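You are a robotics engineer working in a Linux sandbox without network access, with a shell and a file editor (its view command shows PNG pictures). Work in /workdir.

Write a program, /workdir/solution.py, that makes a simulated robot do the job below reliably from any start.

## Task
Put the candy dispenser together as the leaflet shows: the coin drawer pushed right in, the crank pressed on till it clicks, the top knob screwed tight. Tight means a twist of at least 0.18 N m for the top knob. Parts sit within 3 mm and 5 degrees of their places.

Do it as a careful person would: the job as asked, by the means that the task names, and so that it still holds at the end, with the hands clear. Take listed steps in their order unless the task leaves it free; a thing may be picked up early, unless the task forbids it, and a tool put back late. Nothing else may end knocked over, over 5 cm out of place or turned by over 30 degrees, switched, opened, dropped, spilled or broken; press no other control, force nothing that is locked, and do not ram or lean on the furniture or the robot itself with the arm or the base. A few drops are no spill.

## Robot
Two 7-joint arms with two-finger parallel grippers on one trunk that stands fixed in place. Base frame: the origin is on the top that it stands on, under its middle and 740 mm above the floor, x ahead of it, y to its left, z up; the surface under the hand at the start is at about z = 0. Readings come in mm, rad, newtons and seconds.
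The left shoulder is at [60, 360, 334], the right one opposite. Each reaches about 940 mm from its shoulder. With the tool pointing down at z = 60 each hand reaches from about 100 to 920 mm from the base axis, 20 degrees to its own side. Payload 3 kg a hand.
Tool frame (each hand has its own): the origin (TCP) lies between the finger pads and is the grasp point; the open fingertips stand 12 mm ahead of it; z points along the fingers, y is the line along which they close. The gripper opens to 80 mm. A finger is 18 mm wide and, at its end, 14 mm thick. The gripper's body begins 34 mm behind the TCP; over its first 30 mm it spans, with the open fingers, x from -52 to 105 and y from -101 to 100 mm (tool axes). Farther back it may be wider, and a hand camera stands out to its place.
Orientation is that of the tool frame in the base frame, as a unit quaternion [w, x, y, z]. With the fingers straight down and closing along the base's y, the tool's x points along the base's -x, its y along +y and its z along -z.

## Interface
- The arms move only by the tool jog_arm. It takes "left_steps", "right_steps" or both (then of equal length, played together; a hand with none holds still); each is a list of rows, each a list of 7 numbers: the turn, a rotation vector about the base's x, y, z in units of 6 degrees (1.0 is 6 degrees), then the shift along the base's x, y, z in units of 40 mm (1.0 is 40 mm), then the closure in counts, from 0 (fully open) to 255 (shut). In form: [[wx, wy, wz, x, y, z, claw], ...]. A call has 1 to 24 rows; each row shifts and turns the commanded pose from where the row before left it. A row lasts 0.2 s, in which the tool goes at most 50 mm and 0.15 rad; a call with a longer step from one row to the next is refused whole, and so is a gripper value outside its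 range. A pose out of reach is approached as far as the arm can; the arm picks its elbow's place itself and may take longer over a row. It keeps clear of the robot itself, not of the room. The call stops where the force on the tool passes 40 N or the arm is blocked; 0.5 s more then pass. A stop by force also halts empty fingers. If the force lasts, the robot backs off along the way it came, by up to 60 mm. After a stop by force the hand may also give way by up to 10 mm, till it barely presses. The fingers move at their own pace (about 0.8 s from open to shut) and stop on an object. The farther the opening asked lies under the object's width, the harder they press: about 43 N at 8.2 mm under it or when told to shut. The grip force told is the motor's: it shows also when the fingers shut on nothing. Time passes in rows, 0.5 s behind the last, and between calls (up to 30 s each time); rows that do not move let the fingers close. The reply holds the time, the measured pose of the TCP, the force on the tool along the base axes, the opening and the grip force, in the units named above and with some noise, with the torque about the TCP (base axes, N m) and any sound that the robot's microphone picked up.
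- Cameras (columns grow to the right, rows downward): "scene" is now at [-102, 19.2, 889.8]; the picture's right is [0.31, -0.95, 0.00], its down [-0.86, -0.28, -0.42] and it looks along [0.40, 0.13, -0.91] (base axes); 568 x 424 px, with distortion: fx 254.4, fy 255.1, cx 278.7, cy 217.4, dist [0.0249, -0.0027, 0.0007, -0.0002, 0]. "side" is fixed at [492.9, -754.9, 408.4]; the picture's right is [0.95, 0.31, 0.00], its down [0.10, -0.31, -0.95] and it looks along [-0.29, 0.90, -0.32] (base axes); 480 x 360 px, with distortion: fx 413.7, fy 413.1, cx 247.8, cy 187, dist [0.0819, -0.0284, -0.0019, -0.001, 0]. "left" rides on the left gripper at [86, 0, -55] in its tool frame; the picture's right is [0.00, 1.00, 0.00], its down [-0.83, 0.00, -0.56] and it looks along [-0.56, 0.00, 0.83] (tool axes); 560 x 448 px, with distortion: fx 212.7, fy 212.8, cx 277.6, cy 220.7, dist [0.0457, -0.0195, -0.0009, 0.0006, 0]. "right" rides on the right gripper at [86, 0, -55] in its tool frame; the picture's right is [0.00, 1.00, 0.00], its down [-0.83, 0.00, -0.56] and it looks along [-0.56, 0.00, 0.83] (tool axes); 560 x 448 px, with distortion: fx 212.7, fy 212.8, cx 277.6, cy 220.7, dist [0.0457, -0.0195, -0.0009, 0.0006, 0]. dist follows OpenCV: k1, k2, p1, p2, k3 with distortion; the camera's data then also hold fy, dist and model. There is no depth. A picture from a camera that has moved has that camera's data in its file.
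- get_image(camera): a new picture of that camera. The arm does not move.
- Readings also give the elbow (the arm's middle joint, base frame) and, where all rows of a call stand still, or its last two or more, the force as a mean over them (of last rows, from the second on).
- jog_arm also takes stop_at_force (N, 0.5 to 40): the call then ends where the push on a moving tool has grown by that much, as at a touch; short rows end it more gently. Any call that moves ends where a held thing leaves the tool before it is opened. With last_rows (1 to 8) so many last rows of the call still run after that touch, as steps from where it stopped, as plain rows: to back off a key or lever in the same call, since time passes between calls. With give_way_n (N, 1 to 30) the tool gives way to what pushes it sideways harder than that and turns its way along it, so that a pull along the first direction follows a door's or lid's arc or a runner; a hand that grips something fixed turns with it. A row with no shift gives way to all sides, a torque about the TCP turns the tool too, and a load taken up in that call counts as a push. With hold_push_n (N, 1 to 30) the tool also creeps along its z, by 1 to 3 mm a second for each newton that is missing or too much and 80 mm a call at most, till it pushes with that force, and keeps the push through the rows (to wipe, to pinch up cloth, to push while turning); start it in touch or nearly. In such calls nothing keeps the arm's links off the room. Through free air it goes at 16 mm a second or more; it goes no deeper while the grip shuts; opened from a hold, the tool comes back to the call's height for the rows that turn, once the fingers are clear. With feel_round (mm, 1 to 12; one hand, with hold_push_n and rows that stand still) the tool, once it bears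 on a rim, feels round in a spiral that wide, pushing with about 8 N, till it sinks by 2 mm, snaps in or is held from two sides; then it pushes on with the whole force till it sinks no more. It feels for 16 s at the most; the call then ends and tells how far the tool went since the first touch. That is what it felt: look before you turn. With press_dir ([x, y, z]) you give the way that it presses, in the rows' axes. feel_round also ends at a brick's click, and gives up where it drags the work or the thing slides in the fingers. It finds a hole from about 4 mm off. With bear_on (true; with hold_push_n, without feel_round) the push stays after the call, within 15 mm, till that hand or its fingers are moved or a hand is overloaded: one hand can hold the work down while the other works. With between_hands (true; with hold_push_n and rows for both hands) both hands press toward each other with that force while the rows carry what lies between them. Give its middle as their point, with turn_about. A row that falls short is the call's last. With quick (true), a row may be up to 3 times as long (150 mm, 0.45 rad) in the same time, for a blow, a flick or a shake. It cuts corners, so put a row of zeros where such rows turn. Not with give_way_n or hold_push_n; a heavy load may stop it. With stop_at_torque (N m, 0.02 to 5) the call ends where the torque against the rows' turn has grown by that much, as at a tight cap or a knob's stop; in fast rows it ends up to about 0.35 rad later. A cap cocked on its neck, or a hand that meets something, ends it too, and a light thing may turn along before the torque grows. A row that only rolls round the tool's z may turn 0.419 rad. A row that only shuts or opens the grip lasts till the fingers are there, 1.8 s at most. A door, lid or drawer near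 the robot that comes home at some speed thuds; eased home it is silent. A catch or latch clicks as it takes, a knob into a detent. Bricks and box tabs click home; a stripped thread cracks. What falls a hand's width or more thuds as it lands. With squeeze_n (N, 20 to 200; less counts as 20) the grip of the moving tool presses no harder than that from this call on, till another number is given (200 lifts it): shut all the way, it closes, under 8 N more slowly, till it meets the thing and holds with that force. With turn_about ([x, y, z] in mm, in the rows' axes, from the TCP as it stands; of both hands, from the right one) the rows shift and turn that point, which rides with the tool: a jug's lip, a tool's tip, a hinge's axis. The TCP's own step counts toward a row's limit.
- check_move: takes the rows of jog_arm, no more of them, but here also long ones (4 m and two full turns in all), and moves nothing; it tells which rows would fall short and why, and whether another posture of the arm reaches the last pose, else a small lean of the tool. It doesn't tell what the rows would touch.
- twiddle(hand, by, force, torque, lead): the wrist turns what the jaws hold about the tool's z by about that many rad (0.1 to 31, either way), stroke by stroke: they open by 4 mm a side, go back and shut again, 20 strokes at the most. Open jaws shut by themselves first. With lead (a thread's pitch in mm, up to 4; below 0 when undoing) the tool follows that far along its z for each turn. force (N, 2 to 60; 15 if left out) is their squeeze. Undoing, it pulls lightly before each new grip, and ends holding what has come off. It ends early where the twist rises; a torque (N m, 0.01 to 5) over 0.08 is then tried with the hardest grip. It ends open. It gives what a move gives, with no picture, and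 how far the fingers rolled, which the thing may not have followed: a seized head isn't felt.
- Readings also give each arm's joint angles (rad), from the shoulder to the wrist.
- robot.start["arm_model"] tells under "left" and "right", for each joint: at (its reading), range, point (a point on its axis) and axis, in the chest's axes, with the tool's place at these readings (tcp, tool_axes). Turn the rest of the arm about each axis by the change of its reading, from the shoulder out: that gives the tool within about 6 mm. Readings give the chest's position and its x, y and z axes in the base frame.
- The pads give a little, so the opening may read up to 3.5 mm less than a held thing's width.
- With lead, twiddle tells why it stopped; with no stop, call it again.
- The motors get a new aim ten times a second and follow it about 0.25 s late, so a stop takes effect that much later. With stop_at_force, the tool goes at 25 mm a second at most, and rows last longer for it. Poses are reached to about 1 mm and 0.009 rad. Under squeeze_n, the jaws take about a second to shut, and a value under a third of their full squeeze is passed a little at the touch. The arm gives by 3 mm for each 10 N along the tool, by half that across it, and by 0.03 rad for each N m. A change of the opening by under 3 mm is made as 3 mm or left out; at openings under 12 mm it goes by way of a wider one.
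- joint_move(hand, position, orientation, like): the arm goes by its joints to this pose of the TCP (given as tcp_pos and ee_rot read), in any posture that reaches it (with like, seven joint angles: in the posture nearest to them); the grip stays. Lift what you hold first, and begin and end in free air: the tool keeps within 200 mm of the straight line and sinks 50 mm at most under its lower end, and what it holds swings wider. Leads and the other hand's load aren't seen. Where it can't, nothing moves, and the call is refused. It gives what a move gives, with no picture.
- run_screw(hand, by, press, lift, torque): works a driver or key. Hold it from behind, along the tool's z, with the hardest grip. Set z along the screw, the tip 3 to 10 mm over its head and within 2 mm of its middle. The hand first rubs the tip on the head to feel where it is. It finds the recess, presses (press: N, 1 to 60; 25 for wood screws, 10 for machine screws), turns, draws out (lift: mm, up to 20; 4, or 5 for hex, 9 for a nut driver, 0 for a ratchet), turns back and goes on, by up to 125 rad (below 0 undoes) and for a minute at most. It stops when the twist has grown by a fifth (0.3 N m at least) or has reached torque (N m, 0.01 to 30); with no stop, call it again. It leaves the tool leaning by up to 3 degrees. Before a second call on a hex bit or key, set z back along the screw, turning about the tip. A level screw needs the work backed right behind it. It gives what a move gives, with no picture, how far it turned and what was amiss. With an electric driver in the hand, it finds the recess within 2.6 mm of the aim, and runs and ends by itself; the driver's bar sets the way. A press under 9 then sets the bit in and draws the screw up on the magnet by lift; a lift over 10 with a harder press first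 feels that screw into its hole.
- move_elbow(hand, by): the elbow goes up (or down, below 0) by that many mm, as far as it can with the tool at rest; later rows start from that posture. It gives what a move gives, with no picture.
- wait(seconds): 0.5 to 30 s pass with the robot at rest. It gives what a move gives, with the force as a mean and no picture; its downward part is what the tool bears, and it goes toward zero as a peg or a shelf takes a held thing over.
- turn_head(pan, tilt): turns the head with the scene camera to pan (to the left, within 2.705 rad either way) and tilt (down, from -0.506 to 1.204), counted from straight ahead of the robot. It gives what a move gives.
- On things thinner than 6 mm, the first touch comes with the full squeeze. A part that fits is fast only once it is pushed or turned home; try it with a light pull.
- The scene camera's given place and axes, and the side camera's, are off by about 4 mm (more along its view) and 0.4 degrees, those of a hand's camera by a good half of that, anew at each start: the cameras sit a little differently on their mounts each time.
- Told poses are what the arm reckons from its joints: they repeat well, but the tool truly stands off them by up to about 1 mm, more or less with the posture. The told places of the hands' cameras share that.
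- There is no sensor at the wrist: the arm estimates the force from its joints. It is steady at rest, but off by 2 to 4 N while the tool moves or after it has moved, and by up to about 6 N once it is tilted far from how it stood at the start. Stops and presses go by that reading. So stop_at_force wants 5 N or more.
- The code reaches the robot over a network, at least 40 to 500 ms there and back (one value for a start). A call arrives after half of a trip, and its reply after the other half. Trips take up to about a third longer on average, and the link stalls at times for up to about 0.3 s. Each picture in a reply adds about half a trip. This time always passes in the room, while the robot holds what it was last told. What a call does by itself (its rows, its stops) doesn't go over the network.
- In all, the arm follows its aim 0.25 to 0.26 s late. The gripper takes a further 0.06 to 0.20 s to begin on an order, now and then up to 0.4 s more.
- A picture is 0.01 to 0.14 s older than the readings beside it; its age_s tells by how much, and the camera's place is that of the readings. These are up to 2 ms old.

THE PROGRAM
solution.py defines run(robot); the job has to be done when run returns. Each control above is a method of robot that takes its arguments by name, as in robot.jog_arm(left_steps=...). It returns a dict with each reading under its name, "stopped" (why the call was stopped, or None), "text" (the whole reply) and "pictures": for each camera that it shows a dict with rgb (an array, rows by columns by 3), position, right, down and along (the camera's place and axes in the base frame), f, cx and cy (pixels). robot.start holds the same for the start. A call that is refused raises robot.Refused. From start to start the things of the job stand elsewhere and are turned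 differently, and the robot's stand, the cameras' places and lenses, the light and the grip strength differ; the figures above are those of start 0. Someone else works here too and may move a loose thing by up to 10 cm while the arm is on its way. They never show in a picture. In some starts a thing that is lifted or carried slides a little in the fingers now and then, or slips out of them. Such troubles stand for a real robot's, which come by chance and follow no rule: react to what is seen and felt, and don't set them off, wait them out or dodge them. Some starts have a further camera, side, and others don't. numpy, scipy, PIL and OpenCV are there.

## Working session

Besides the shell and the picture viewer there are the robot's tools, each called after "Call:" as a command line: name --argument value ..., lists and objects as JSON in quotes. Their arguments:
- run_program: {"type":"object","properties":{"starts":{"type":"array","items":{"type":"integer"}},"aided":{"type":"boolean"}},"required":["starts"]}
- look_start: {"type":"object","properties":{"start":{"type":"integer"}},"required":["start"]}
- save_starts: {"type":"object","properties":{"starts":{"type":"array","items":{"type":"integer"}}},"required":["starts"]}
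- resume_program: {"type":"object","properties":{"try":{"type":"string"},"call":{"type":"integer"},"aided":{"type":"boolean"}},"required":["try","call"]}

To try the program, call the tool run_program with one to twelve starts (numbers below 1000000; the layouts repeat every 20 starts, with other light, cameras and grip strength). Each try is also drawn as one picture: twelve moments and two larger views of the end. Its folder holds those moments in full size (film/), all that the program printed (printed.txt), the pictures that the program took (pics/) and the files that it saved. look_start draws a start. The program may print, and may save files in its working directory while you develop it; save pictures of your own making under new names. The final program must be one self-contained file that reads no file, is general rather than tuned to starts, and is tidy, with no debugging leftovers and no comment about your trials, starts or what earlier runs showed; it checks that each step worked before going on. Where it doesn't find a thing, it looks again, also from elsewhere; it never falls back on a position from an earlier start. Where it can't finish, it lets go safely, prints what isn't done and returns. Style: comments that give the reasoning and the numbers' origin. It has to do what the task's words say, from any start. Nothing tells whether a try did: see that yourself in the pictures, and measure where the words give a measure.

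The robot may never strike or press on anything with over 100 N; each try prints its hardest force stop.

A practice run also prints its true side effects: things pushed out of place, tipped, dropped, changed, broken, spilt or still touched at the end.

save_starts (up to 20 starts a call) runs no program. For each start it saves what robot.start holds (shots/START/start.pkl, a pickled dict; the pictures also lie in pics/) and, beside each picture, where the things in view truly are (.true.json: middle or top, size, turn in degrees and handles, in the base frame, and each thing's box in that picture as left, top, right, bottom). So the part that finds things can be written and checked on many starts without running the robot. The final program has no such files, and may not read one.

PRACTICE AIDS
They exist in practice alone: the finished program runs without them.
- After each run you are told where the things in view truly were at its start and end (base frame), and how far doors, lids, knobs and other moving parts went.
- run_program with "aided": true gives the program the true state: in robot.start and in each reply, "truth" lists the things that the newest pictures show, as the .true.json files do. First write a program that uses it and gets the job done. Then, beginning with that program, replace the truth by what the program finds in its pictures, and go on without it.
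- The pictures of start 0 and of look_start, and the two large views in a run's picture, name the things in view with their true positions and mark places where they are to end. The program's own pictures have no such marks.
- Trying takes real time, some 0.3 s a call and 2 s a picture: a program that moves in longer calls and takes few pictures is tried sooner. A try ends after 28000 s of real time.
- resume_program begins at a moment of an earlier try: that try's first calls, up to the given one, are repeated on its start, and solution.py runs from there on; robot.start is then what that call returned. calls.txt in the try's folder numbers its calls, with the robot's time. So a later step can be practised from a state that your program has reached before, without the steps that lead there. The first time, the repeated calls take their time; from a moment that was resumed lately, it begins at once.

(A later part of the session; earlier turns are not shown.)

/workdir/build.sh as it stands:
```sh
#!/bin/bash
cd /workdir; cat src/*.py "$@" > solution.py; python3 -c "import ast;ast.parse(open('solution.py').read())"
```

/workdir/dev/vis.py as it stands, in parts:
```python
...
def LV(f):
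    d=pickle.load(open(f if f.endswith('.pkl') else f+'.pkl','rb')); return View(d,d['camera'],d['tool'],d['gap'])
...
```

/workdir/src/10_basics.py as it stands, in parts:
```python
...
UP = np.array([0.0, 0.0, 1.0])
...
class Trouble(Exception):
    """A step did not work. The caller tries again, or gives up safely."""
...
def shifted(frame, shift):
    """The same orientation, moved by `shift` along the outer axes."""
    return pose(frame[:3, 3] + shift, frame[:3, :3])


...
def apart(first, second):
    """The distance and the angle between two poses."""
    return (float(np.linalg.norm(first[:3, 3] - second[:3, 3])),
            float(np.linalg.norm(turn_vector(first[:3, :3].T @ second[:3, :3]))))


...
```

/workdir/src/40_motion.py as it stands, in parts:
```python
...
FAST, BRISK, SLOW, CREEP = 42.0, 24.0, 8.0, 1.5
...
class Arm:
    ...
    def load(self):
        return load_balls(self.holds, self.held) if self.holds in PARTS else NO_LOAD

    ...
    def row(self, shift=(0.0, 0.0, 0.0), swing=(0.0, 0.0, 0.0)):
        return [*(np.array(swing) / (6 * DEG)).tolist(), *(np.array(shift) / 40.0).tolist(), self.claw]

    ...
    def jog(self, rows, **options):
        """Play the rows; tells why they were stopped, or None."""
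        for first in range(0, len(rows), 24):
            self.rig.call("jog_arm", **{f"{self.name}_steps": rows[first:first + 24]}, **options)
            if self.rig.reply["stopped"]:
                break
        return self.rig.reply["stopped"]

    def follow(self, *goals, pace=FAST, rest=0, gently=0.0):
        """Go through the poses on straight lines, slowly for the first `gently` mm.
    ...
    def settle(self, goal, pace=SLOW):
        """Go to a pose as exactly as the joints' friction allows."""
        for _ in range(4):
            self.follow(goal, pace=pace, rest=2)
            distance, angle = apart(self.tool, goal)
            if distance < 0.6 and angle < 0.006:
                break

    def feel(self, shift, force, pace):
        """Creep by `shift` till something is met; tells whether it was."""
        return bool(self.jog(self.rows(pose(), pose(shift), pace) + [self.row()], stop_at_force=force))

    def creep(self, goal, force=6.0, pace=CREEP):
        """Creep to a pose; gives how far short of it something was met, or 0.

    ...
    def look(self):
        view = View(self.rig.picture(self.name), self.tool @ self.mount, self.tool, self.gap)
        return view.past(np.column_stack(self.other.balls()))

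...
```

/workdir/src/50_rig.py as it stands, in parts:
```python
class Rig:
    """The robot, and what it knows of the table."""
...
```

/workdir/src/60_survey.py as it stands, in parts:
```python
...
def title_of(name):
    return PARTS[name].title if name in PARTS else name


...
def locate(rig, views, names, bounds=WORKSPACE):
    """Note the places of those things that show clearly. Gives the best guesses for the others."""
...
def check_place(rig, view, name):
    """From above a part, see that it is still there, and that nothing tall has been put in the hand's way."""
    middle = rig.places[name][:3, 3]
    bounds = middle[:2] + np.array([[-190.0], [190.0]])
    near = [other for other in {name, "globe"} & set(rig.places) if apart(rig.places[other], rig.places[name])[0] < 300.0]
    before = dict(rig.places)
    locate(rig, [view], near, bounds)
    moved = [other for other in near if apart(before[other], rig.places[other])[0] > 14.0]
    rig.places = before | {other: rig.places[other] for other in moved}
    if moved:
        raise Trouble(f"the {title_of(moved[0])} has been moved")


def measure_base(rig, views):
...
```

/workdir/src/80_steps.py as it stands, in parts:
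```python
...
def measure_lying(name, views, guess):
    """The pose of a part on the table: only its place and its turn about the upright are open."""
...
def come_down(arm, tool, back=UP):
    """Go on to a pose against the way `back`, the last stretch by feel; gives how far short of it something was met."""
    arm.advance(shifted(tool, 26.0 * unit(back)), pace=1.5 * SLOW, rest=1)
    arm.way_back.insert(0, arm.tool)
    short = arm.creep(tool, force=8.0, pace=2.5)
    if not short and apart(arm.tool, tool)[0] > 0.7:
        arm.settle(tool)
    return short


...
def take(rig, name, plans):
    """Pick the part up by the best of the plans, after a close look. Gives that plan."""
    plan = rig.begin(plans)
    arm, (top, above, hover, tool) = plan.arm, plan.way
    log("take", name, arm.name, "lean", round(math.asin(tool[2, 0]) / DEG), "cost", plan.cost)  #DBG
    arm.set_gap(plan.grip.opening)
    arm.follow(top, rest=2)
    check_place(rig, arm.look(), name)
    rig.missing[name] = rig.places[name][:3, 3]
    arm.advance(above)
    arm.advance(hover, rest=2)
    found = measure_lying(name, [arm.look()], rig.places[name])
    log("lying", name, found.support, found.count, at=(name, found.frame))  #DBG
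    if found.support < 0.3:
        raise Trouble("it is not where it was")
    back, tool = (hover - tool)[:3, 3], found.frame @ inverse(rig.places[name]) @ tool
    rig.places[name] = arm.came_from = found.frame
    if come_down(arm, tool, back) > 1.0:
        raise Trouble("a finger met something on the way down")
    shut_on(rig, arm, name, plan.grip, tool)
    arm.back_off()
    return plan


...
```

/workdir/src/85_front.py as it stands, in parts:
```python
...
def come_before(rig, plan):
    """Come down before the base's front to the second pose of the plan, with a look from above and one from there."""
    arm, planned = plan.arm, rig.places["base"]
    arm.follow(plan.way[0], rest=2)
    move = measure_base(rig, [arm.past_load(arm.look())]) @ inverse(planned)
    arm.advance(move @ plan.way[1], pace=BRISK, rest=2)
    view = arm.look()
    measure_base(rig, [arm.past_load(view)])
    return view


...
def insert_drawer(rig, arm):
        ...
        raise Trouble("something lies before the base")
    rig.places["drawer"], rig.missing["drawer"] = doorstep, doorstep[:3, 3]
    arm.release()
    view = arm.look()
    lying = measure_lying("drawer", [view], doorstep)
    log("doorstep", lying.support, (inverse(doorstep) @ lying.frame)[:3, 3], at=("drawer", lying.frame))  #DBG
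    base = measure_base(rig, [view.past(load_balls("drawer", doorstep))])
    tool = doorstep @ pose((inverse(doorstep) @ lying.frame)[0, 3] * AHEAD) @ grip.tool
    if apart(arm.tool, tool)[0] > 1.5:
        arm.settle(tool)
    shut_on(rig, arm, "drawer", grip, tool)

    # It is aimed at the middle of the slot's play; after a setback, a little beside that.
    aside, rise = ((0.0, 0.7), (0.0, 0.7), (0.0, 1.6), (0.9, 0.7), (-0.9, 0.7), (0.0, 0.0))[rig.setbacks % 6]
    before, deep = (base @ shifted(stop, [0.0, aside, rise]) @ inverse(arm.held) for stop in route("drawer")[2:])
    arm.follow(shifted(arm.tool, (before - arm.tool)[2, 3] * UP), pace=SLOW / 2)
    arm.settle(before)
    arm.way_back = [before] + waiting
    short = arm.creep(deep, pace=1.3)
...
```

View /tmp/a.png

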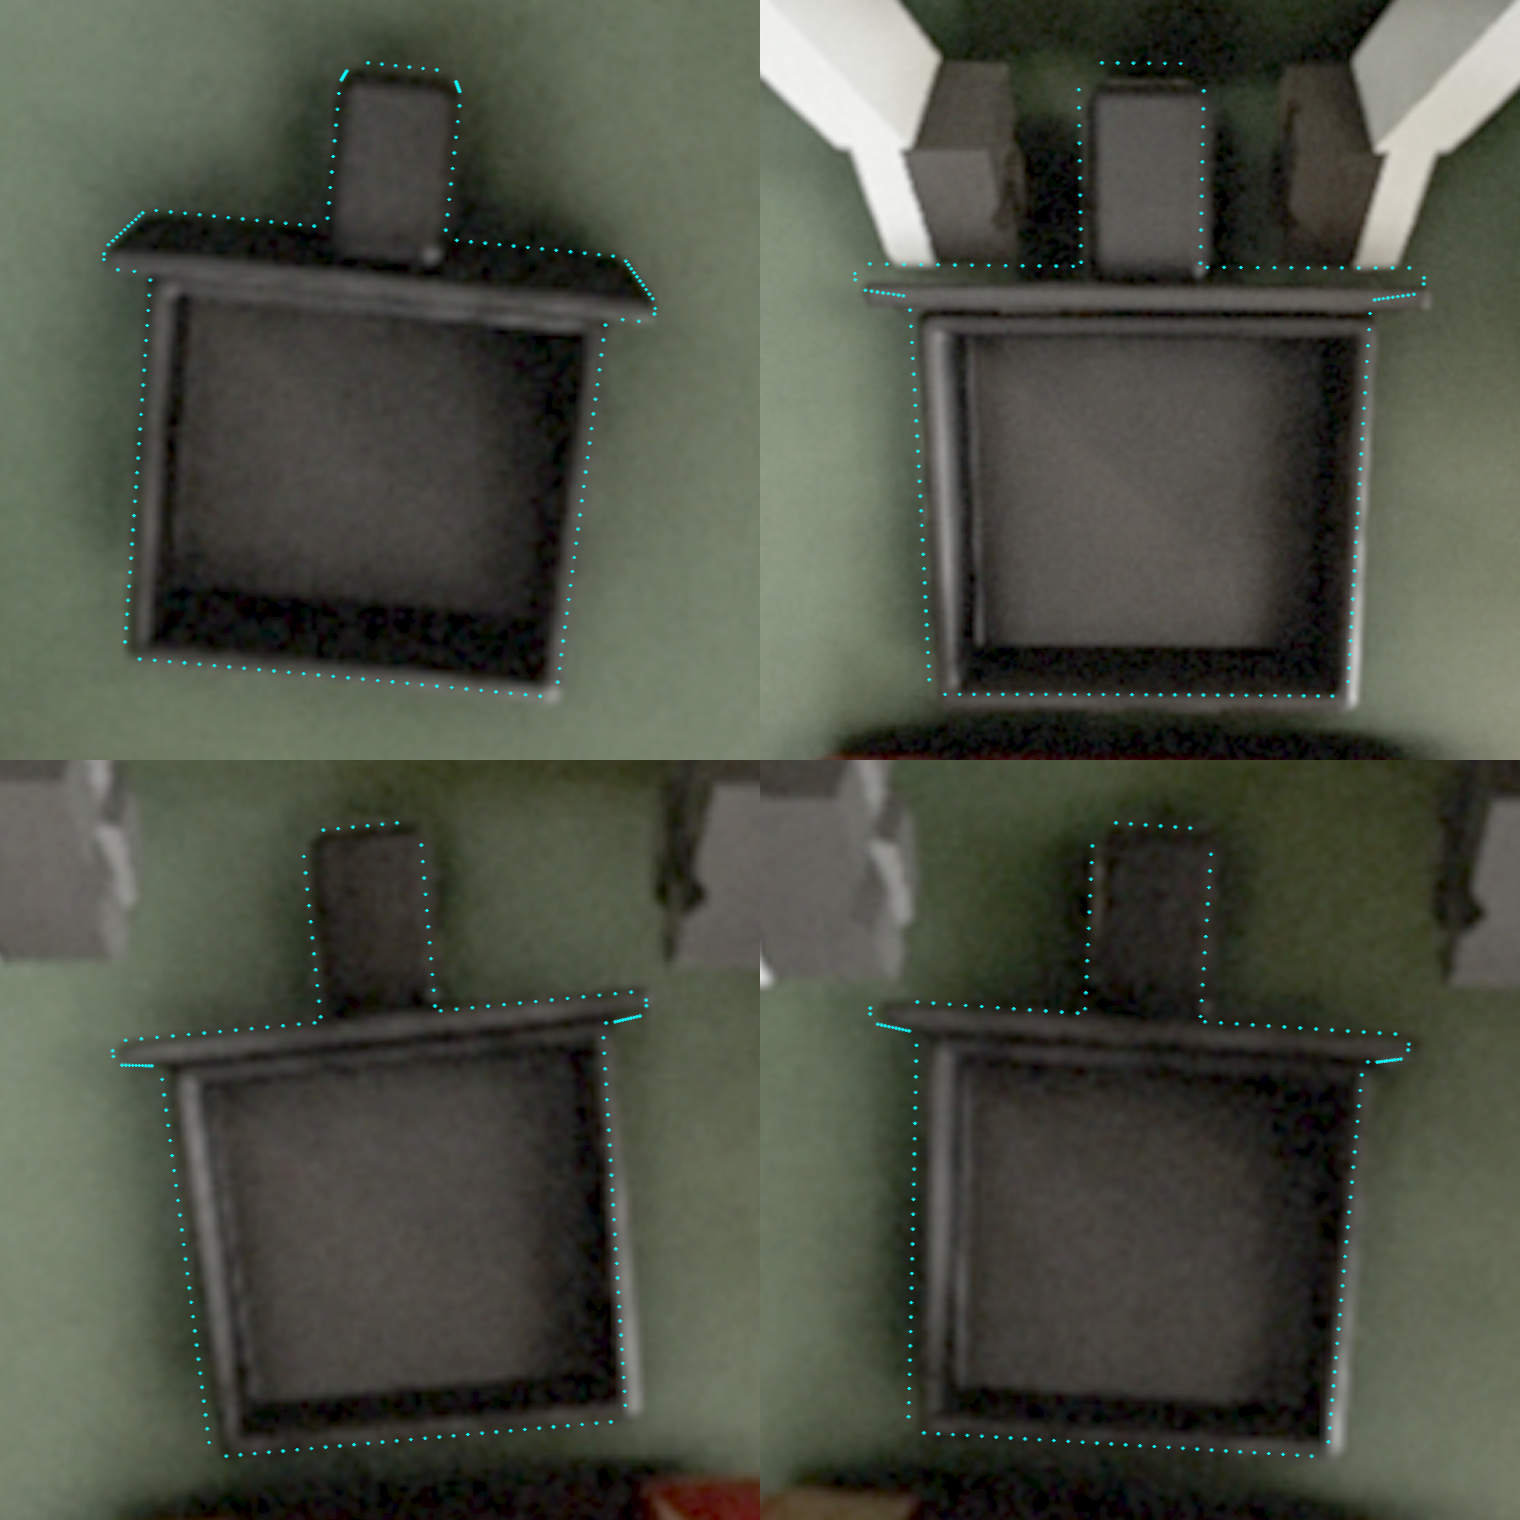

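```bash
cd /workdir && cat src/27_finding.py; sed -n 1,111p src/77_station.py
```

```text
# ---------------------------------------------------------------------------
# Finding things: each has a pattern of colours that is slid over maps of the table
# ---------------------------------------------------------------------------

CELL = 3.0                                       # of the maps
WORKSPACE = np.array([[-60.0, -780.0], [720.0, 780.0]])


def ramp(value, low, high):
    return np.clip((value - low) / (high - low), 0.0, 1.0)


def table_colour(view, logs):
    """The table's own colour throughout the picture: its sheen makes it paler in places."""
    ground = np.stack(np.meshgrid(np.arange(60, 620, 8), np.arange(-560, 561, 8), [0]), -1).reshape(-1, 3)
    pixels = view.pixels(ground)
    samples = view.sample(pixels[view.inside(pixels) & ~view.hidden(ground)][None], logs)[0]
    greenness = samples[:, 1] - samples[:, ::2].mean(1)
    usual = np.median(samples[greenness > 0.6 * np.percentile(greenness, 85)], 0)
    small = cv2.resize(logs, None, fx=1 / 8, fy=1 / 8, interpolation=cv2.INTER_AREA) - usual
    local = np.zeros_like(small)
    for _ in range(4):
        off = small - local
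        like = (np.abs(off[..., ::2] - off[..., 1:2]).max(2) < 0.04) & (np.abs(off[..., 1]) < 0.4)
        weight = np.repeat(like[..., None], 3, 2).astype(np.float32)
        local = cv2.GaussianBlur(weight * small, (0, 0), 5.0) / (cv2.GaussianBlur(weight, (0, 0), 5.0) + 0.03)
    return usual + cv2.resize(local, logs.shape[1::-1])


def colour_kinds(view):
    """How well each pixel goes with each kind of surface, from 0 to 1.

    Light and colour cast differ, so colours are taken against the table's, in logarithms.
    """
    logs = np.log(view.smooth + 4.0)
    logs -= table_colour(view, logs)
    bright, redder, bluer = logs[..., 1], logs[..., 0] - logs[..., 1], logs[..., 2] - logs[..., 1]
    red = ramp(redder, 0.5, 0.9)
    yellow = ramp(redder - bluer, 0.2, 0.45) * (1 - red) * ramp(bright, -0.8, -0.45)
    plain = (1 - red) * (1 - yellow)
    # Shadows darken the table but leave it green; where it is very dark or very bright, hue tells nothing.
    neutral = plain * np.max([ramp(redder + bluer, 0.08, 0.22), ramp(bright, 0.45, 0.7), ramp(-bright, 1.2, 1.6)], 0)
    return dict(red=red, yellow=yellow, table=plain - neutral, black=neutral * ramp(-bright, 0.05, 0.35),
                grey=neutral * ramp(bright, -0.8, -0.45), white=neutral * ramp(bright, -0.05, 0.25),
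                haze=plain * ramp(bright, -0.8, -0.45) * ramp(bluer, 0.005, 0.07))


def hoops(*radii):
    return np.array([radius * level(angle)[:2] for radius in radii
                     for angle in np.linspace(0.0, 2 * math.pi, max(6, round(radius)), endpoint=False)])


def patch(x0, x1, y0, y1):
    return np.array([(x, y) for x in np.arange(x0, x1 + 0.1, CELL) for y in np.arange(y0, y1 + 0.1, CELL)])


def both_sides(points):
    return np.concatenate([points, points * [1.0, -1.0]])


def quarters(kind, z, points):
    """Clues that ask for the kind on every side: the edge of a large thing would satisfy half of a whole hoop."""
    side = 2 * (points[:, 0] > 0) + (points[:, 1] > 0)
    return [(kind, z, points[side == k], True) for k in range(4)]


def spokes(first, half):
    return np.array([radius * level((first + third + side) * DEG)[:2]
                     for third in (0, 120, 240) for side in (-half, 0, half) for radius in (21, 27)])


class Pattern:
    """A way for a thing to lie. `rest` is its pose then, `turns` are the bearings that differ.

    Each clue gives a kind of surface, the height and the points at which it is looked for,
    and whether it must be there or must not.
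    """

    def __init__(self, clues, turns=(0.0,), rest=None):
        self.clues, self.turns, self.rest = clues, np.array(turns) * DEG, pose() if rest is None else rest


ALL_ROUND = range(0, 360, 10)
PATTERNS = {   # the large ones first, since what is found hides what lies behind it
    "base": [Pattern([("red", 120, hoops(24, 38, 48), True), ("red", 120, hoops(70, 88), False)])],
    "leaflet": [Pattern([("white", 0, patch(-204, 204, -91, -82), True), ("table", 0, patch(-204, 204, -111, -102), True),
                         *(("table", 0, patch(side * 228 - 12, side * 228 + 12, -105, -90), True) for side in (-1, 1))],
                        range(0, 360, 3))],
    "dome": [Pattern([("red", 8, hoops(20, 32, 42), True), ("table", 8, hoops(54, 60), True)])],
    "guard": [Pattern([("yellow", 0, hoops(37), True), ("yellow", 0, spokes(60, 9), True),
                       ("yellow", 0, np.concatenate([spokes(0, 28), hoops(47)]), False)], range(0, 120, 8))],
    "wheel": [Pattern([("white", 8, hoops(37), True), ("white", 8, spokes(60, 22), True),
                       ("white", 8, spokes(0, 14), False), ("table", 8, hoops(50), True)], range(0, 120, 8))],
    "gasket": [Pattern([("black", 8, hoops(44.5), True), ("table", 8, hoops(15, 30), True), ("table", 8, hoops(58), True)])],
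    "drawer": [Pattern([("black", 16, patch(-51, 0, -26, 26), True), ("black", 16, patch(8, 23, -4.5, 4.5), True),
                        ("table", 16, both_sides(patch(12, 27, 16, 31)), True),
                        ("table", 16, np.concatenate([both_sides(patch(-51, -9, 37, 40)), patch(-65, -62, -27, 27)]), True)],
                       ALL_ROUND)],
    "ring": [Pattern([("grey", 8, hoops(37.6), True), ("table", 8, hoops(8, 16, 25), True), ("table", 8, hoops(50), True)])],
    "globe": [Pattern([*quarters("haze", 50, hoops(38, 46, 54)), ("table", 50, hoops(76, 86), True)])],
    "knob": [Pattern([("grey", 22, hoops(3, 7, 10), True), *quarters("table", 22, hoops(20, 23, 27))])],
    "crank": [Pattern([("grey", 16, patch(6, 9, -19.5, 19.5), True), ("grey", 16, patch(-9, -3, -3, 3), True),
                       ("table", 16, both_sides(patch(-12, -6, 15, 24)), True), ("table", 16, patch(20, 23, -24, 24), True),
                       ("table", 16, both_sides(patch(0, 15, 31, 34)), True), ("table", 16, patch(-27, -21, -12, 12), True)],
                      ALL_ROUND, pose([-13.0, 0.0, 11.7], turn(11 * DEG * ASIDE))),   # it lies with its hub raised
              Pattern([("grey", 28, patch(-3, 3, -19.5, 19.5), True), ("grey", 28, both_sides(patch(-3, 3, 15, 21)), True),
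                       *(("table", 28, patch(side * 15 - 1.5, side * 15 + 1.5, -24, 24), True) for side in (-1, 1)),
                       *(("table", 28, patch(-6, 6, side * 32 - 1.5, side * 32 + 1.5), True) for side in (-1, 1))],
                      range(0, 180, 10), pose(rotation=turn(-90 * DEG * ASIDE)))],    # or stands on its hub
}


# The score from which a find is trusted: between the best false and the worst true one in survey pictures.
CLEAR = dict(base=0.5, leaflet=0.45, dome=0.6, guard=0.45, wheel=0.58, gasket=0.5, drawer=0.55, ring=0.6,
             globe=0.25, knob=0.58, crank=0.58)


class Maps:
    """What the views show on level planes over a part of the table."""

    def __init__(self, views, bounds=WORKSPACE):
        self.views = views
        self.cells = np.stack(np.meshgrid(*(np.arange(low, high, CELL) for low, high in bounds.T), [0.0], indexing="ij"),
                              -1)[:, :, 0]
        self.kinds = [colour_kinds(view) for view in views]
        self.blocks, self.planes = [], {}

    def hide(self, blocks):
        """From now on, leave out what lies in or behind these blocks."""
        self.blocks += [(*row[:5], row[5] + 6.0, row[6]) for row in blocks]   # their places are not known better

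    def plane(self, z):
        """For each view, the cells' pixels and how much it counts there: most where it looks straight down."""
        points = self.cells + z * UP
        sparse = points[1::3, 1::3]

        def share(hidden):
            return cv2.resize(1.0 - hidden.reshape(sparse.shape[:2]).astype(np.float32), points.shape[1::-1])

        if z not in self.planes:
            pixels = [view.pixels(points) for view in self.views]
            self.planes[z] = pixels, [share(view.hidden(sparse.reshape(-1, 3), margin=3.0)) * view.inside(at)
                                      * unit(view.eye - points)[..., 2].astype(np.float32) ** 4
                                      for view, at in zip(self.views, pixels)], 0
        pixels, weights, done = self.planes[z]
        weights = [weight * share(behind_blocks(sparse.reshape(-1, 3), view.eye, self.blocks[done:]))
                   for view, weight in zip(self.views, weights)]
        self.planes[z] = pixels, weights, len(self.blocks)
        return pixels, weights

    def layer(self, kind, z):
        """The weighted sum of that kind over the views, and the sum of the weights."""
        pixels, weights = self.plane(z)
        return (sum(weight * view.sample(at, kinds[kind])
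                    for view, kinds, at, weight in zip(self.views, self.kinds, pixels, weights)), sum(weights))

    def find(self, name, allowed):
        """The pose at which the thing's pattern fits best among the allowed cells; its support is 1 at best."""
        best = Fit(None, 0.0, 0)
        for pattern in PATTERNS[name]:
            layers = {(kind, z): self.layer(kind, z) for kind, z in {clue[:2] for clue in pattern.clues}}
            for angle in pattern.turns:
                score = allowed.astype(np.float32)
                for kind, z, points, wanted in pattern.clues:
                    offsets = np.round(points @ spin(angle)[:2, :2].T / CELL).astype(int)
                    half = np.abs(offsets).max(0)
                    kernel = np.zeros(2 * half + 1, np.float32)
                    np.add.at(kernel, tuple((offsets + half).T), 1.0 / len(offsets))
                    there, seen = (cv2.filter2D(image, -1, kernel, borderType=cv2.BORDER_CONSTANT)
                                   for image in layers[kind, z])
                    share = (there + 0.02 * (kind == "table")) / (seen + 0.03)   # what is not seen may well be table
                    score *= share if wanted else 1 - share
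                cell = np.unravel_index(np.argmax(score), score.shape)
                if score[cell] > best.support:
                    best = Fit(pose(self.cells[cell], spin(angle)) @ pattern.rest, float(score[cell]), 0)
        return best

    def table(self):
        """The corners of the table's top: the hull of the largest green patch."""
        there, seen = self.layer("table", 0)
        green = cv2.morphologyEx((there > 0.6 * seen + 0.02).astype(np.uint8), cv2.MORPH_OPEN, np.ones((9, 9), np.uint8))
        _, labels, stats, _ = cv2.connectedComponentsWithStats(green)
        patch_cells = self.cells[labels == 1 + np.argmax(stats[1:, cv2.CC_STAT_AREA])]
        return cv2.convexHull(patch_cells[:, :2].astype(np.float32))[:, 0]


def depth_within(corners, points):
    """How far inside a convex polygon the points are."""
    sides = unit(np.roll(corners, -1, 0) - corners)
    inward = sides[:, ::-1] * [-1.0, 1.0]
    return (points[..., :2] @ inward.T - (corners * inward).sum(1)).min(-1)


# ---------------------------------------------------------------------------
# Where the base is worked on
# ---------------------------------------------------------------------------

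BASE_RADIUS = 80.0   # to its corners
BASE_LIFT = 8.0      # it is carried so low that a slip does no harm


class Station:
    """A pose for the base, and the parts that must be moved out of the way first."""

    def __init__(self, frame, hindering, cost):
        self.frame, self.hindering, self.cost = frame, hindering, cost

    def reserved(self, rig):
        """The room that the base needs on its way there, and the hand and wrist before its front."""
        way = [between(rig.places["base"], self.frame, share) for share in np.linspace(0.0, 1.0, 8)]
        return ([block(frame, radius=BASE_RADIUS + 10.0, top=30.0) for frame in way] + rig.base_blocks(self.frame)
                + [block(self.frame, (150, 150), 0, 30.0, (210, 0))])


def picking_cost(rig, name):
    """What it costs to get hold of the part at all. Mostly an upright hand will do."""
    frame, least = rig.places[name], math.inf
    grips = sorted(fetching_grips(name, frame), key=lambda grip: (frame @ grip.tool)[2, 2])
    for some in (grips[:len(grips) // 7], grips[len(grips) // 7:]):
        if least > 1.5:
            least = min([least] + [plan.cost for plan in pick_plans(rig, name, frame, some)])
    return least


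def working_cost(rig, base, hindering=()):
    """How awkward the work is with the base at that pose; infinite if some of it cannot be done."""
    present, cost = rig.places, 0.0
    rig.places = {name: frame for name, frame in present.items() if name not in hindering} | {"base": base}
    try:
        # The gasket goes deepest down the rod and the globe is the bulkiest: where they can be seated, all can.
        for name in ("drawer", "crank", "gasket", "globe"):
            if name in present and cost < math.inf:
                cost += min(seating_costs(rig, name, present[name], base).values(), default=math.inf)
        for name, frame in rig.places.items():
            if name in PARTS and apart(frame, base)[0] < 230.0 and cost < math.inf:
                cost += 0.3 * picking_cost(rig, name)
    finally:
        rig.places = present
    return cost


def stations(rig):
    """Stations at which a hand can get before the base's front, the most promising first."""
    present = rig.places["base"][:3, 3]
    spots = np.array([present] + [(x, y, 0.0) for x in range(210, 600, 25) for y in range(-500, 501, 25)])
    spots = spots[rig.on_table(spots, 130.0) & (np.linalg.norm(spots - present, axis=1) < 420.0)]
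    ways = present + np.linspace(0.0, 1.0, 16)[:, None] * (spots[:, None] - present)
    frames = np.array([[shifted(twin, spot) for twin in spins(24)] for spot in spots])
    held = inverse(seating_grips("drawer", None)[0].tool)
    tools, load = frames @ route("drawer")[1] @ inverse(held), load_balls("drawer", held)

    def in_the_way(blocks, of_hand=True):
        room = room_left(ways[:, :, None], np.array([BASE_RADIUS]), blocks)
        # The base may stand close to a thing where it is, so long as it moves away from it.
        blocked = (room < np.minimum(room[:, :1] - 1.0, 10.0)).any(1) | (room[:, -1] < 15.0)
        return blocked[:, None] | (of_hand & (rig.arms[0].hand_room(tools, 32.0, load, blocks) < 8.0))

    fixed = rig.blocks(("base", *PARTS))
    costs = np.where(in_the_way(fixed + rig.fixed) | ~rig.on_table(tools[..., :3, 3], 20.0), math.inf,
                     np.linalg.norm(spots - present, axis=1)[:, None] / 200.0)
    hinders = {name: in_the_way(rig.blocks_of(name), name != "drawer") for name in rig.places if name in PARTS}
    for name, hindered in hinders.items():
        costs[hindered] += 2.0 + 0.3 * picking_cost(rig, name)
    order = [k for k in zip(*np.unravel_index(np.argsort(costs, None), costs.shape)) if costs[k] < math.inf]
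    found = {}
    for first in range(0, len(order), 300):
        batch = order[first:first + 300]
        if len(found) > 60 and costs[batch[0]] > sorted(found.values())[30]:
            break
        for plan in rig.plans([[tools[k]] for k in batch], gap=32.0, load=load, blocks=fixed):
            found.setdefault(batch[plan.index], costs[batch[plan.index]] + 3.0 * plan.cost)
    return [Station(frames[k], [name for name in hinders if hinders[name][k]], costs[k])
            for k in sorted(found, key=found.get)]


def carrying_plans(rig, goal):
    """Plans that take the base by its rod and set it down at `goal`."""
    present, ways = rig.places["base"], []
    for tool in rod_tools(present, (0,)):
        end = goal @ inverse(present) @ tool
        ways.append([overhead(tool), tool, shifted(tool, BASE_LIFT * UP), shifted(end, BASE_LIFT * UP), end, overhead(end)])
    return rig.plans(ways, gap=ROD_OPENING, load=NO_LOAD, blocks=rig.blocks(("base",)))


def best_station(rig, content):
    """The best station; None if the work costs less than `content` where the base is, or nothing is better."""
    least, best, tried = working_cost(rig, rig.places["base"]), None, []
    log("here", least)  #DBG
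    for station in stations(rig) if least > content else []:
        if any(np.all(np.less(apart(station.frame, other), (40.0, 0.3))) for other in tried):
            continue
        tried.append(station.frame)
        plans = carrying_plans(rig, station.frame)
        cost = station.cost + plans[0].cost + working_cost(rig, station.frame, station.hindering) if plans else math.inf
        log("station", station.frame[:2, 3], round(bearing(station.frame[:3, 0]) / DEG), station.hindering, round(station.cost, 1), round(cost, 1))  #DBG
        if cost + 1.0 < least:
            least, best = cost + 1.0, station
        if least < 5.0 + 0.6 * len(tried):
            break
    if least == math.inf:
        raise Trouble("there is no place for the base at which the hands can work")
    return best
```

```bash
cd /workdir && python3 - <<'E'
import re
def sub(f,a,b):
    s=open(f).read(); assert s.count(a)==1,(f,a,s.count(a)); open(f,'w').write(s.replace(a,b))
sub('src/40_motion.py','''        for _ in range(4):
            self.follow(goal, pace=pace, rest=2)
            distance, angle = apart(self.tool, goal)
            if distance < 0.6 and angle < 0.006:
                break
''','''        self.follow(goal, pace=pace, rest=2)
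        owed = np.zeros(3)   # the corrections that the hand has not followed
        for _ in range(3):
            if np.all(np.less(apart(self.tool, goal), (0.6, 0.006))):
                break
            self.follow(goal, pace=pace, rest=2)
            owed += (goal - self.tool)[:3, 3]
            if np.linalg.norm(owed) > 1.8:   # it bears on something, and would jump once that is gone
                self.jog([self.row(-owed)])
                break
''')
sub('src/60_survey.py','''    """From above a part, see that it is still there, and that nothing tall has been put in the hand's way."""''',
'''    """See that neither the part has been moved, nor a tall one into the hand's way. Tells whether the part shows."""''')
sub('src/60_survey.py','''    locate(rig, [view], near, bounds)
''','''    doubts = locate(rig, [view], near, bounds)
''')
sub('src/60_survey.py','''        raise Trouble(f"the {title_of(moved[0])} has been moved")
''','''        raise Trouble(f"the {title_of(moved[0])} has been moved")
    return name not in doubts
''')
sub('src/80_steps.py','''    found = measure_lying(name, [arm.look()], rig.places[name])
''','''    view = arm.look()
    found = measure_lying(name, [view], rig.places[name])
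''')
sub('src/80_steps.py','''    if found.support < 0.3:
''','''    if found.support < 0.35 and not check_place(rig, view, name):   # dark edges in shadow show badly
''')
sub('src/80_steps.py','''    if not short and apart(arm.tool, tool)[0] > 0.7:
''','''    if not short and not arm.holds and apart(arm.tool, tool)[0] > 0.7:
''')
sub('src/85_front.py','''    if apart(arm.tool, tool)[0] > 1.5:
        arm.settle(tool)
''','''    arm.follow(shifted(tool, 5.0 * UP), pace=SLOW / 2)
    arm.settle(tool, pace=CREEP)
''')
E
cat > /tmp/a.py <<'E'
exec(open('/workdir/dev/vis.py').read())
import time
class R:
    on_table=Rig.on_table; blocks_of=Rig.blocks_of; base_blocks=Rig.base_blocks
VERB=1
for n in (9,12,15,18,21,24):
    f='/workdir/runs/026_start116/v%03d.pkl'%n
    v=LV(f); d=pickle.load(open(f,'rb')); r=R(); r.table=d['table']; r.places=d['places']; r.built=[]; r.fixed=[]
    t=time.time()
    try: print(n,check_place(r,v,'drawer'),time.time()-t)
    except Trouble as e: print(e)
E
python3 /tmp/a.py
```

```text
    find drawer 0.89
    find globe 0.17
9 True 0.36612462997436523
    find drawer 0.65
    find globe 0.00
12 True 0.3580312728881836
    find drawer 0.85
    find globe 0.06
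15 True 0.3261396884918213
    find drawer 0.83
    find globe 0.06
18 True 0.3391273021697998
    find drawer 0.85
    find globe 0.07
21 True 0.3536849021911621
    find drawer 0.85
    find globe 0.02
24 True 0.36404919624328613
```

```bash
cd /workdir && ./build.sh dev/log.py && echo ok
```

```text
ok
```

Call:
run_program --starts '[116,103]' --aided true

```text
start 116: the program ran to its end; ended at 862 s after 407 calls; force stops 0; side effects: none; picture: runs/028_start116/film.png
truly, at the start (base frame, mm): candy dispenser base middle [409.0, 64.0, 134.0], turned -22.0 degrees; dispensing wheel middle [164.0, -57.0, 11.0], turned 81.0 degrees; guard plate middle [331.0, -354.0, 9.0], turned 158.0 degrees; globe gasket middle [238.0, 99.0, 5.0], turned -83.0 degrees; dispenser globe middle [373.0, 261.0, 53.0], turned -82.0 degrees; top ring middle [330.0, -136.0, 6.0], turned 21.0 degrees; dispenser dome middle [421.0, 406.0, 14.0], turned -62.0 degrees; coin drawer middle [222.0, 404.0, 11.0], turned 144.0 degrees; dispenser crank middle [108.0, -170.0, 9.0], turned -55.0 degrees; top knob middle [251.0, -43.0, 13.0], turned -52.0 degrees; leaflet middle [573.0, -251.0, 133.0], turned -89.0 degrees
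truly, at the end (base frame, mm): candy dispenser base middle [410.0, 66.0, 134.0], turned 106.0 degrees; dispensing wheel middle [408.0, 65.0, 111.0], turned 100.0 degrees; guard plate middle [407.0, 65.0, 131.0], turned -132.0 degrees; globe gasket middle [407.0, 65.0, 127.0], turned -110.0 degrees; dispenser globe middle [407.0, 65.0, 178.0], turned -108.0 degrees; top ring middle [407.0, 64.0, 229.0], turned 38.0 degrees; dispenser dome middle [407.0, 65.0, 245.0], turned -112.0 degrees; coin drawer middle [448.0, 77.0, 20.0], turned 106.0 degrees; dispenser crank middle [477.0, 85.0, 72.0], turned -74.0 degrees; top knob middle [407.0, 65.0, 271.0], turned -62.0 degrees; leaflet middle [573.0, -251.0, 133.0], turned -89.0 degrees
]), array([-0.1, -0.1, -0.1])) (0.69, 107, array([ 1.1, -0.4, -0.3]), array([ 0. ,  0. , -0.1])) | true-est [0.1 0.2 0. ]
 580/ 98 v56 in hand ring 6.30 (0.61, 107, array([ 0., -0.,  0.]), array([-0., -0., -0.])) (0.61, 107, array([ 0.2, -0.3, -0.4]), array([ 0.1,  0.1, -0. ])) | true-est [ 0.8 -0.4 -0.3]
 588/ 98 v56 down 0.00 | true-est [ 0.2 -0.1  0.1]
 591/ 98 v57 seated ring [ 0.7 -0.7 -0.4] [-0.  -0.1  0. ] 0.72 157 | true-est [ 2.6 -0.3  0. ]
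 592/ 98 v57 STEP putting on the dome
 598/ 99 v57 take dome left lean 0 cost 1.27
 599/ 99 v58 find dome 0.93 | true-est [ 2. -1.  0.]
 601/ 99 v59 lying dome 0.89 140 | true-est [ 0.4 -0.8  0. ]
 617/100 v61 base 0.42 928 | true-est [ 0.5 -0.8  0.2] yaw 1
 617/100 v61 rod [ 0.3 -0.3 -0. ] 0.85 88
 617/100 v61 in hand dome 26.60 (0.79, 98, array([-0.9,  0.1,  0.2]), array([ 0.3, -0.1,  0. ])) (0.8, 98, array([-0.9,  0.2,  0.2]), array([0.5, 0. , 0. ])) | true-est [-0.2 -0.6  0.4]
 628/100 v61 threading 258.00 | true-est [0.3 0.3 0.1]
 631/100 v61 down 0.00 | true-est [-0.4  0.3  0.4]
 634/101 v62 seated dome [ 0.2  0.1 -0.7] [-0.4  0.6  0. ] 0.80 140 | true-est [ 0.4 -0.   0. ]
 635/101 v62 STEP putting on the top knob
 638/102 v62 take knob left lean 0 cost 0.14
 639/102 v63 find knob 0.93 | true-est [0. 0. 0.]
 642/102 v64 lying knob 0.78 92 | true-est [-0.6 -0.4 -0. ]
 658/103 v66 base 0.26 926 | true-est [ 0.3 -1.  -0. ] yaw 1
 658/103 v66 rod [ 0.1 -0.2 -0. ] 0.67 12
 658/104 v66 in hand knob 26.60 (0.63, 66, array([-0.1,  0.1, -0.8]), array([ 0.1, -0.1,  0. ])) (0.58, 66, array([-1.5,  0.1,  0.6]), array([ 0.8, -3.9,  0. ])) | true-est [ 0.5 -0.5 -0.4]
 666/104 v66 threading 265.84 | true-est [-0.6 -0.9 -1.8]
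 666/104 v66 down 0.00 | true-est [-0.6 -0.9 -1.8]
 668/104 v66 STEP tightening the knob
 671/105 v67 base 0.36 385 | true-est [ 0.9 -0.9 -0. ] yaw 0
 729/105 v67 twiddle 0.20 12.01 None [407.7  64.8 283.6] | true-est [ 0.8 -1.1  4. ]
 771/105 v67 twiddle 0.20 12.01 None [407.9  64.9 281.5] | true-est [ 0.8 -1.1  2. ]
 821/105 v67 twiddle 0.20 12.01 None [407.4  65.1 279.1] | true-est [ 0.8 -1.1  0. ]
 846/105 v67 twiddle 0.20 1.55 the twist at the wrist rose to the torque asked for [407.1  65.3 278.1] | true-est [ 0.8 -1.1 -1. ]
 858/105 v67 twiddle 0.40 0.02 the twist at the wrist rose to the torque asked for [407.2  65.2 277.9] | true-est [ 0.8 -1.1 -1. ]
 861/105 v68 seated knob [0.4 0.4 1. ] [0.2 0.2 0. ] 0.37 92 | true-est [ 0.8 -1.1 -1. ]
The candy dispenser is put together.
 862/105 v68 END

start 103: the program ran to its end; ended at 432 s after 253 calls; force stops 0; side effects: none; picture: runs/028_start103/film.png
truly, at the start (base frame, mm): candy dispenser base middle [202.0, 175.0, 134.0], turned 30.0 degrees; dispensing wheel middle [200.0, 322.0, 11.0], turned 5.0 degrees; guard plate middle [371.0, 90.0, 9.0], turned -128.0 degrees; globe gasket middle [147.0, 20.0, 5.0], turned -13.0 degrees; dispenser globe middle [463.0, 273.0, 53.0], turned -91.0 degrees; top ring middle [337.0, -142.0, 6.0], turned 37.0 degrees; dispenser dome middle [406.0, 436.0, 14.0], turned 154.0 degrees; coin drawer middle [164.0, 571.0, 11.0], turned 47.0 degrees; dispenser crank middle [75.0, -180.0, 9.0], turned 104.0 degrees; top knob middle [190.0, -196.0, 13.0], turned -113.0 degrees; leaflet middle [548.0, -196.0, 133.0], turned -91.0 degrees
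truly, at the end (base frame, mm): candy dispenser base middle [261.0, 178.0, 134.0], turned 0.0 degrees; dispensing wheel middle [200.0, 322.0, 11.0], turned 5.0 degrees; guard plate middle [371.0, 90.0, 9.0], turned -128.0 degrees; globe gasket middle [147.0, 20.0, 5.0], turned -13.0 degrees; dispenser globe middle [463.0, 273.0, 53.0], turned -91.0 degrees; top ring middle [337.0, -142.0, 6.0], turned 37.0 degrees; dispenser dome middle [406.0, 436.0, 14.0], turned 154.0 degrees; coin drawer middle [261.0, 138.0, 20.0], turned 0.0 degrees; dispenser crank middle [75.0, -180.0, 9.0], turned 104.0 degrees; top knob middle [190.0, -196.0, 13.0], turned -113.0 degrees; leaflet middle [548.0, -196.0, 133.0], turned -91.0 degrees
15579755), None, np.float64(0.0)]
  19/ 20 v4 STEP placing the base
  19/ 20 v4 here inf
  19/ 32 v4 station [210. 175.] -75 [] 0.10 6.90
  19/ 38 v4 station [260. 175.] -90 [] 0.30 5.70
  19/ 42 v4 station [310. 225.] -165 [] 0.60 inf
  58/ 44 v5 base 0.71 543 | true-est [-0.7  1.7  0.4] yaw -0
  87/ 45 v6 find base 0.87 | true-est [-3.  0.  0.] yaw -90
  87/ 45 v6 front [None, None, None, None]
  91/ 46 v7 front [np.float64(1.0), None, None, None]
  97/ 46 v8 front [np.float64(1.0), None, None, np.float64(0.0)]
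  97/ 52 v8 here 5.32
  97/ 52 v8 STEP putting on the coin drawer
 106/ 53 v8 take drawer left lean 45 cost 2.84
 108/ 53 v9 find drawer 0.85 | true-est [1.7 2.  0. ] yaw -3
 112/ 53 v10 lying drawer 0.97 170 | true-est [ 1. -1. -0.] yaw -0
 127/ 54 v11 base 0.67 60 | true-est [ 0.5 -0.4 -0. ] yaw -0
 131/ 54 v12 base 0.78 215 | true-est [-0.3 -0.3  0.4] yaw -0
 136/ 54 v13 doorstep 0.51 [0.7 1.  0. ] | true-est [-0.4 -1.2 -0. ] yaw -0
 136/ 54 v13 base 0.76 188 | true-est [-0.5 -0.3 -0.7] yaw 0
 149/ 55 v14 base 0.75 189 | true-est [-0.6 -0.   0.1] yaw -0
 149/ 55 v14 deep 32.26 0.32 | true-est [-0.6 -0.6 -1. ] yaw 0
 149/ 55 v14 SETBACK it did not go into its slot
 156/ 55 v15 base 0.86 59 | true-est [ 0.7 -0.6 -0. ] yaw 1
 160/ 55 v16 base 0.82 212 | true-est [-0.3 -0.2 -0. ] yaw 0
 167/ 56 v17 doorstep 0.46 [0.3 0.2 0. ] | true-est [-0.6 -0.5 -0. ] yaw 0
 167/ 56 v17 base 0.74 188 | true-est [-0.7 -0.2 -0.1] yaw 0
 188/ 56 v18 base 0.66 229 | true-est [-0.4  0.1  0.7] yaw 0
 188/ 56 v18 deep 0.00 0.43 | true-est [-0.5 -1.8 -1.3] yaw -0
 193/ 56 v18 STEP pushing the drawer home
 196/ 56 v19 base 0.78 554 | true-est [ 1.2 -0.7  0.4] yaw 0
 200/ 56 v20 base 0.62 215 | true-est [-0.5 -0.1 -0.3] yaw -0
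 209/ 56 v21 base 0.51 283 | true-est [-0.7  0.4  0.5] yaw 0
 209/ 56 v21 out 0.29 [-1.9 -8.4 -1.4] | true-est [-0.6 -0.2  0. ] yaw 0
 213/ 56 v21 STEP putting on the crank
 237/ 64 v21 SETBACK no arm can get there
 268/ 73 v21 SETBACK no arm can get there
 299/ 82 v21 SETBACK no arm can get there
 328/ 90 v21 SETBACK no arm can get there
 368/ 99 v21 SETBACK no arm can get there
 400/107 v21 SETBACK no arm can get there
 432/116 v21 SETBACK no arm can get there
Not done: putting on the crank, putting on the dispensing wheel, putting on the guard plate, putting on the globe gasket, putting on the globe, putting on the top ring, putting on the dome, putting on the top knob, tightening the knob. It failed because no arm can get there.
 432/116 v21 END
```

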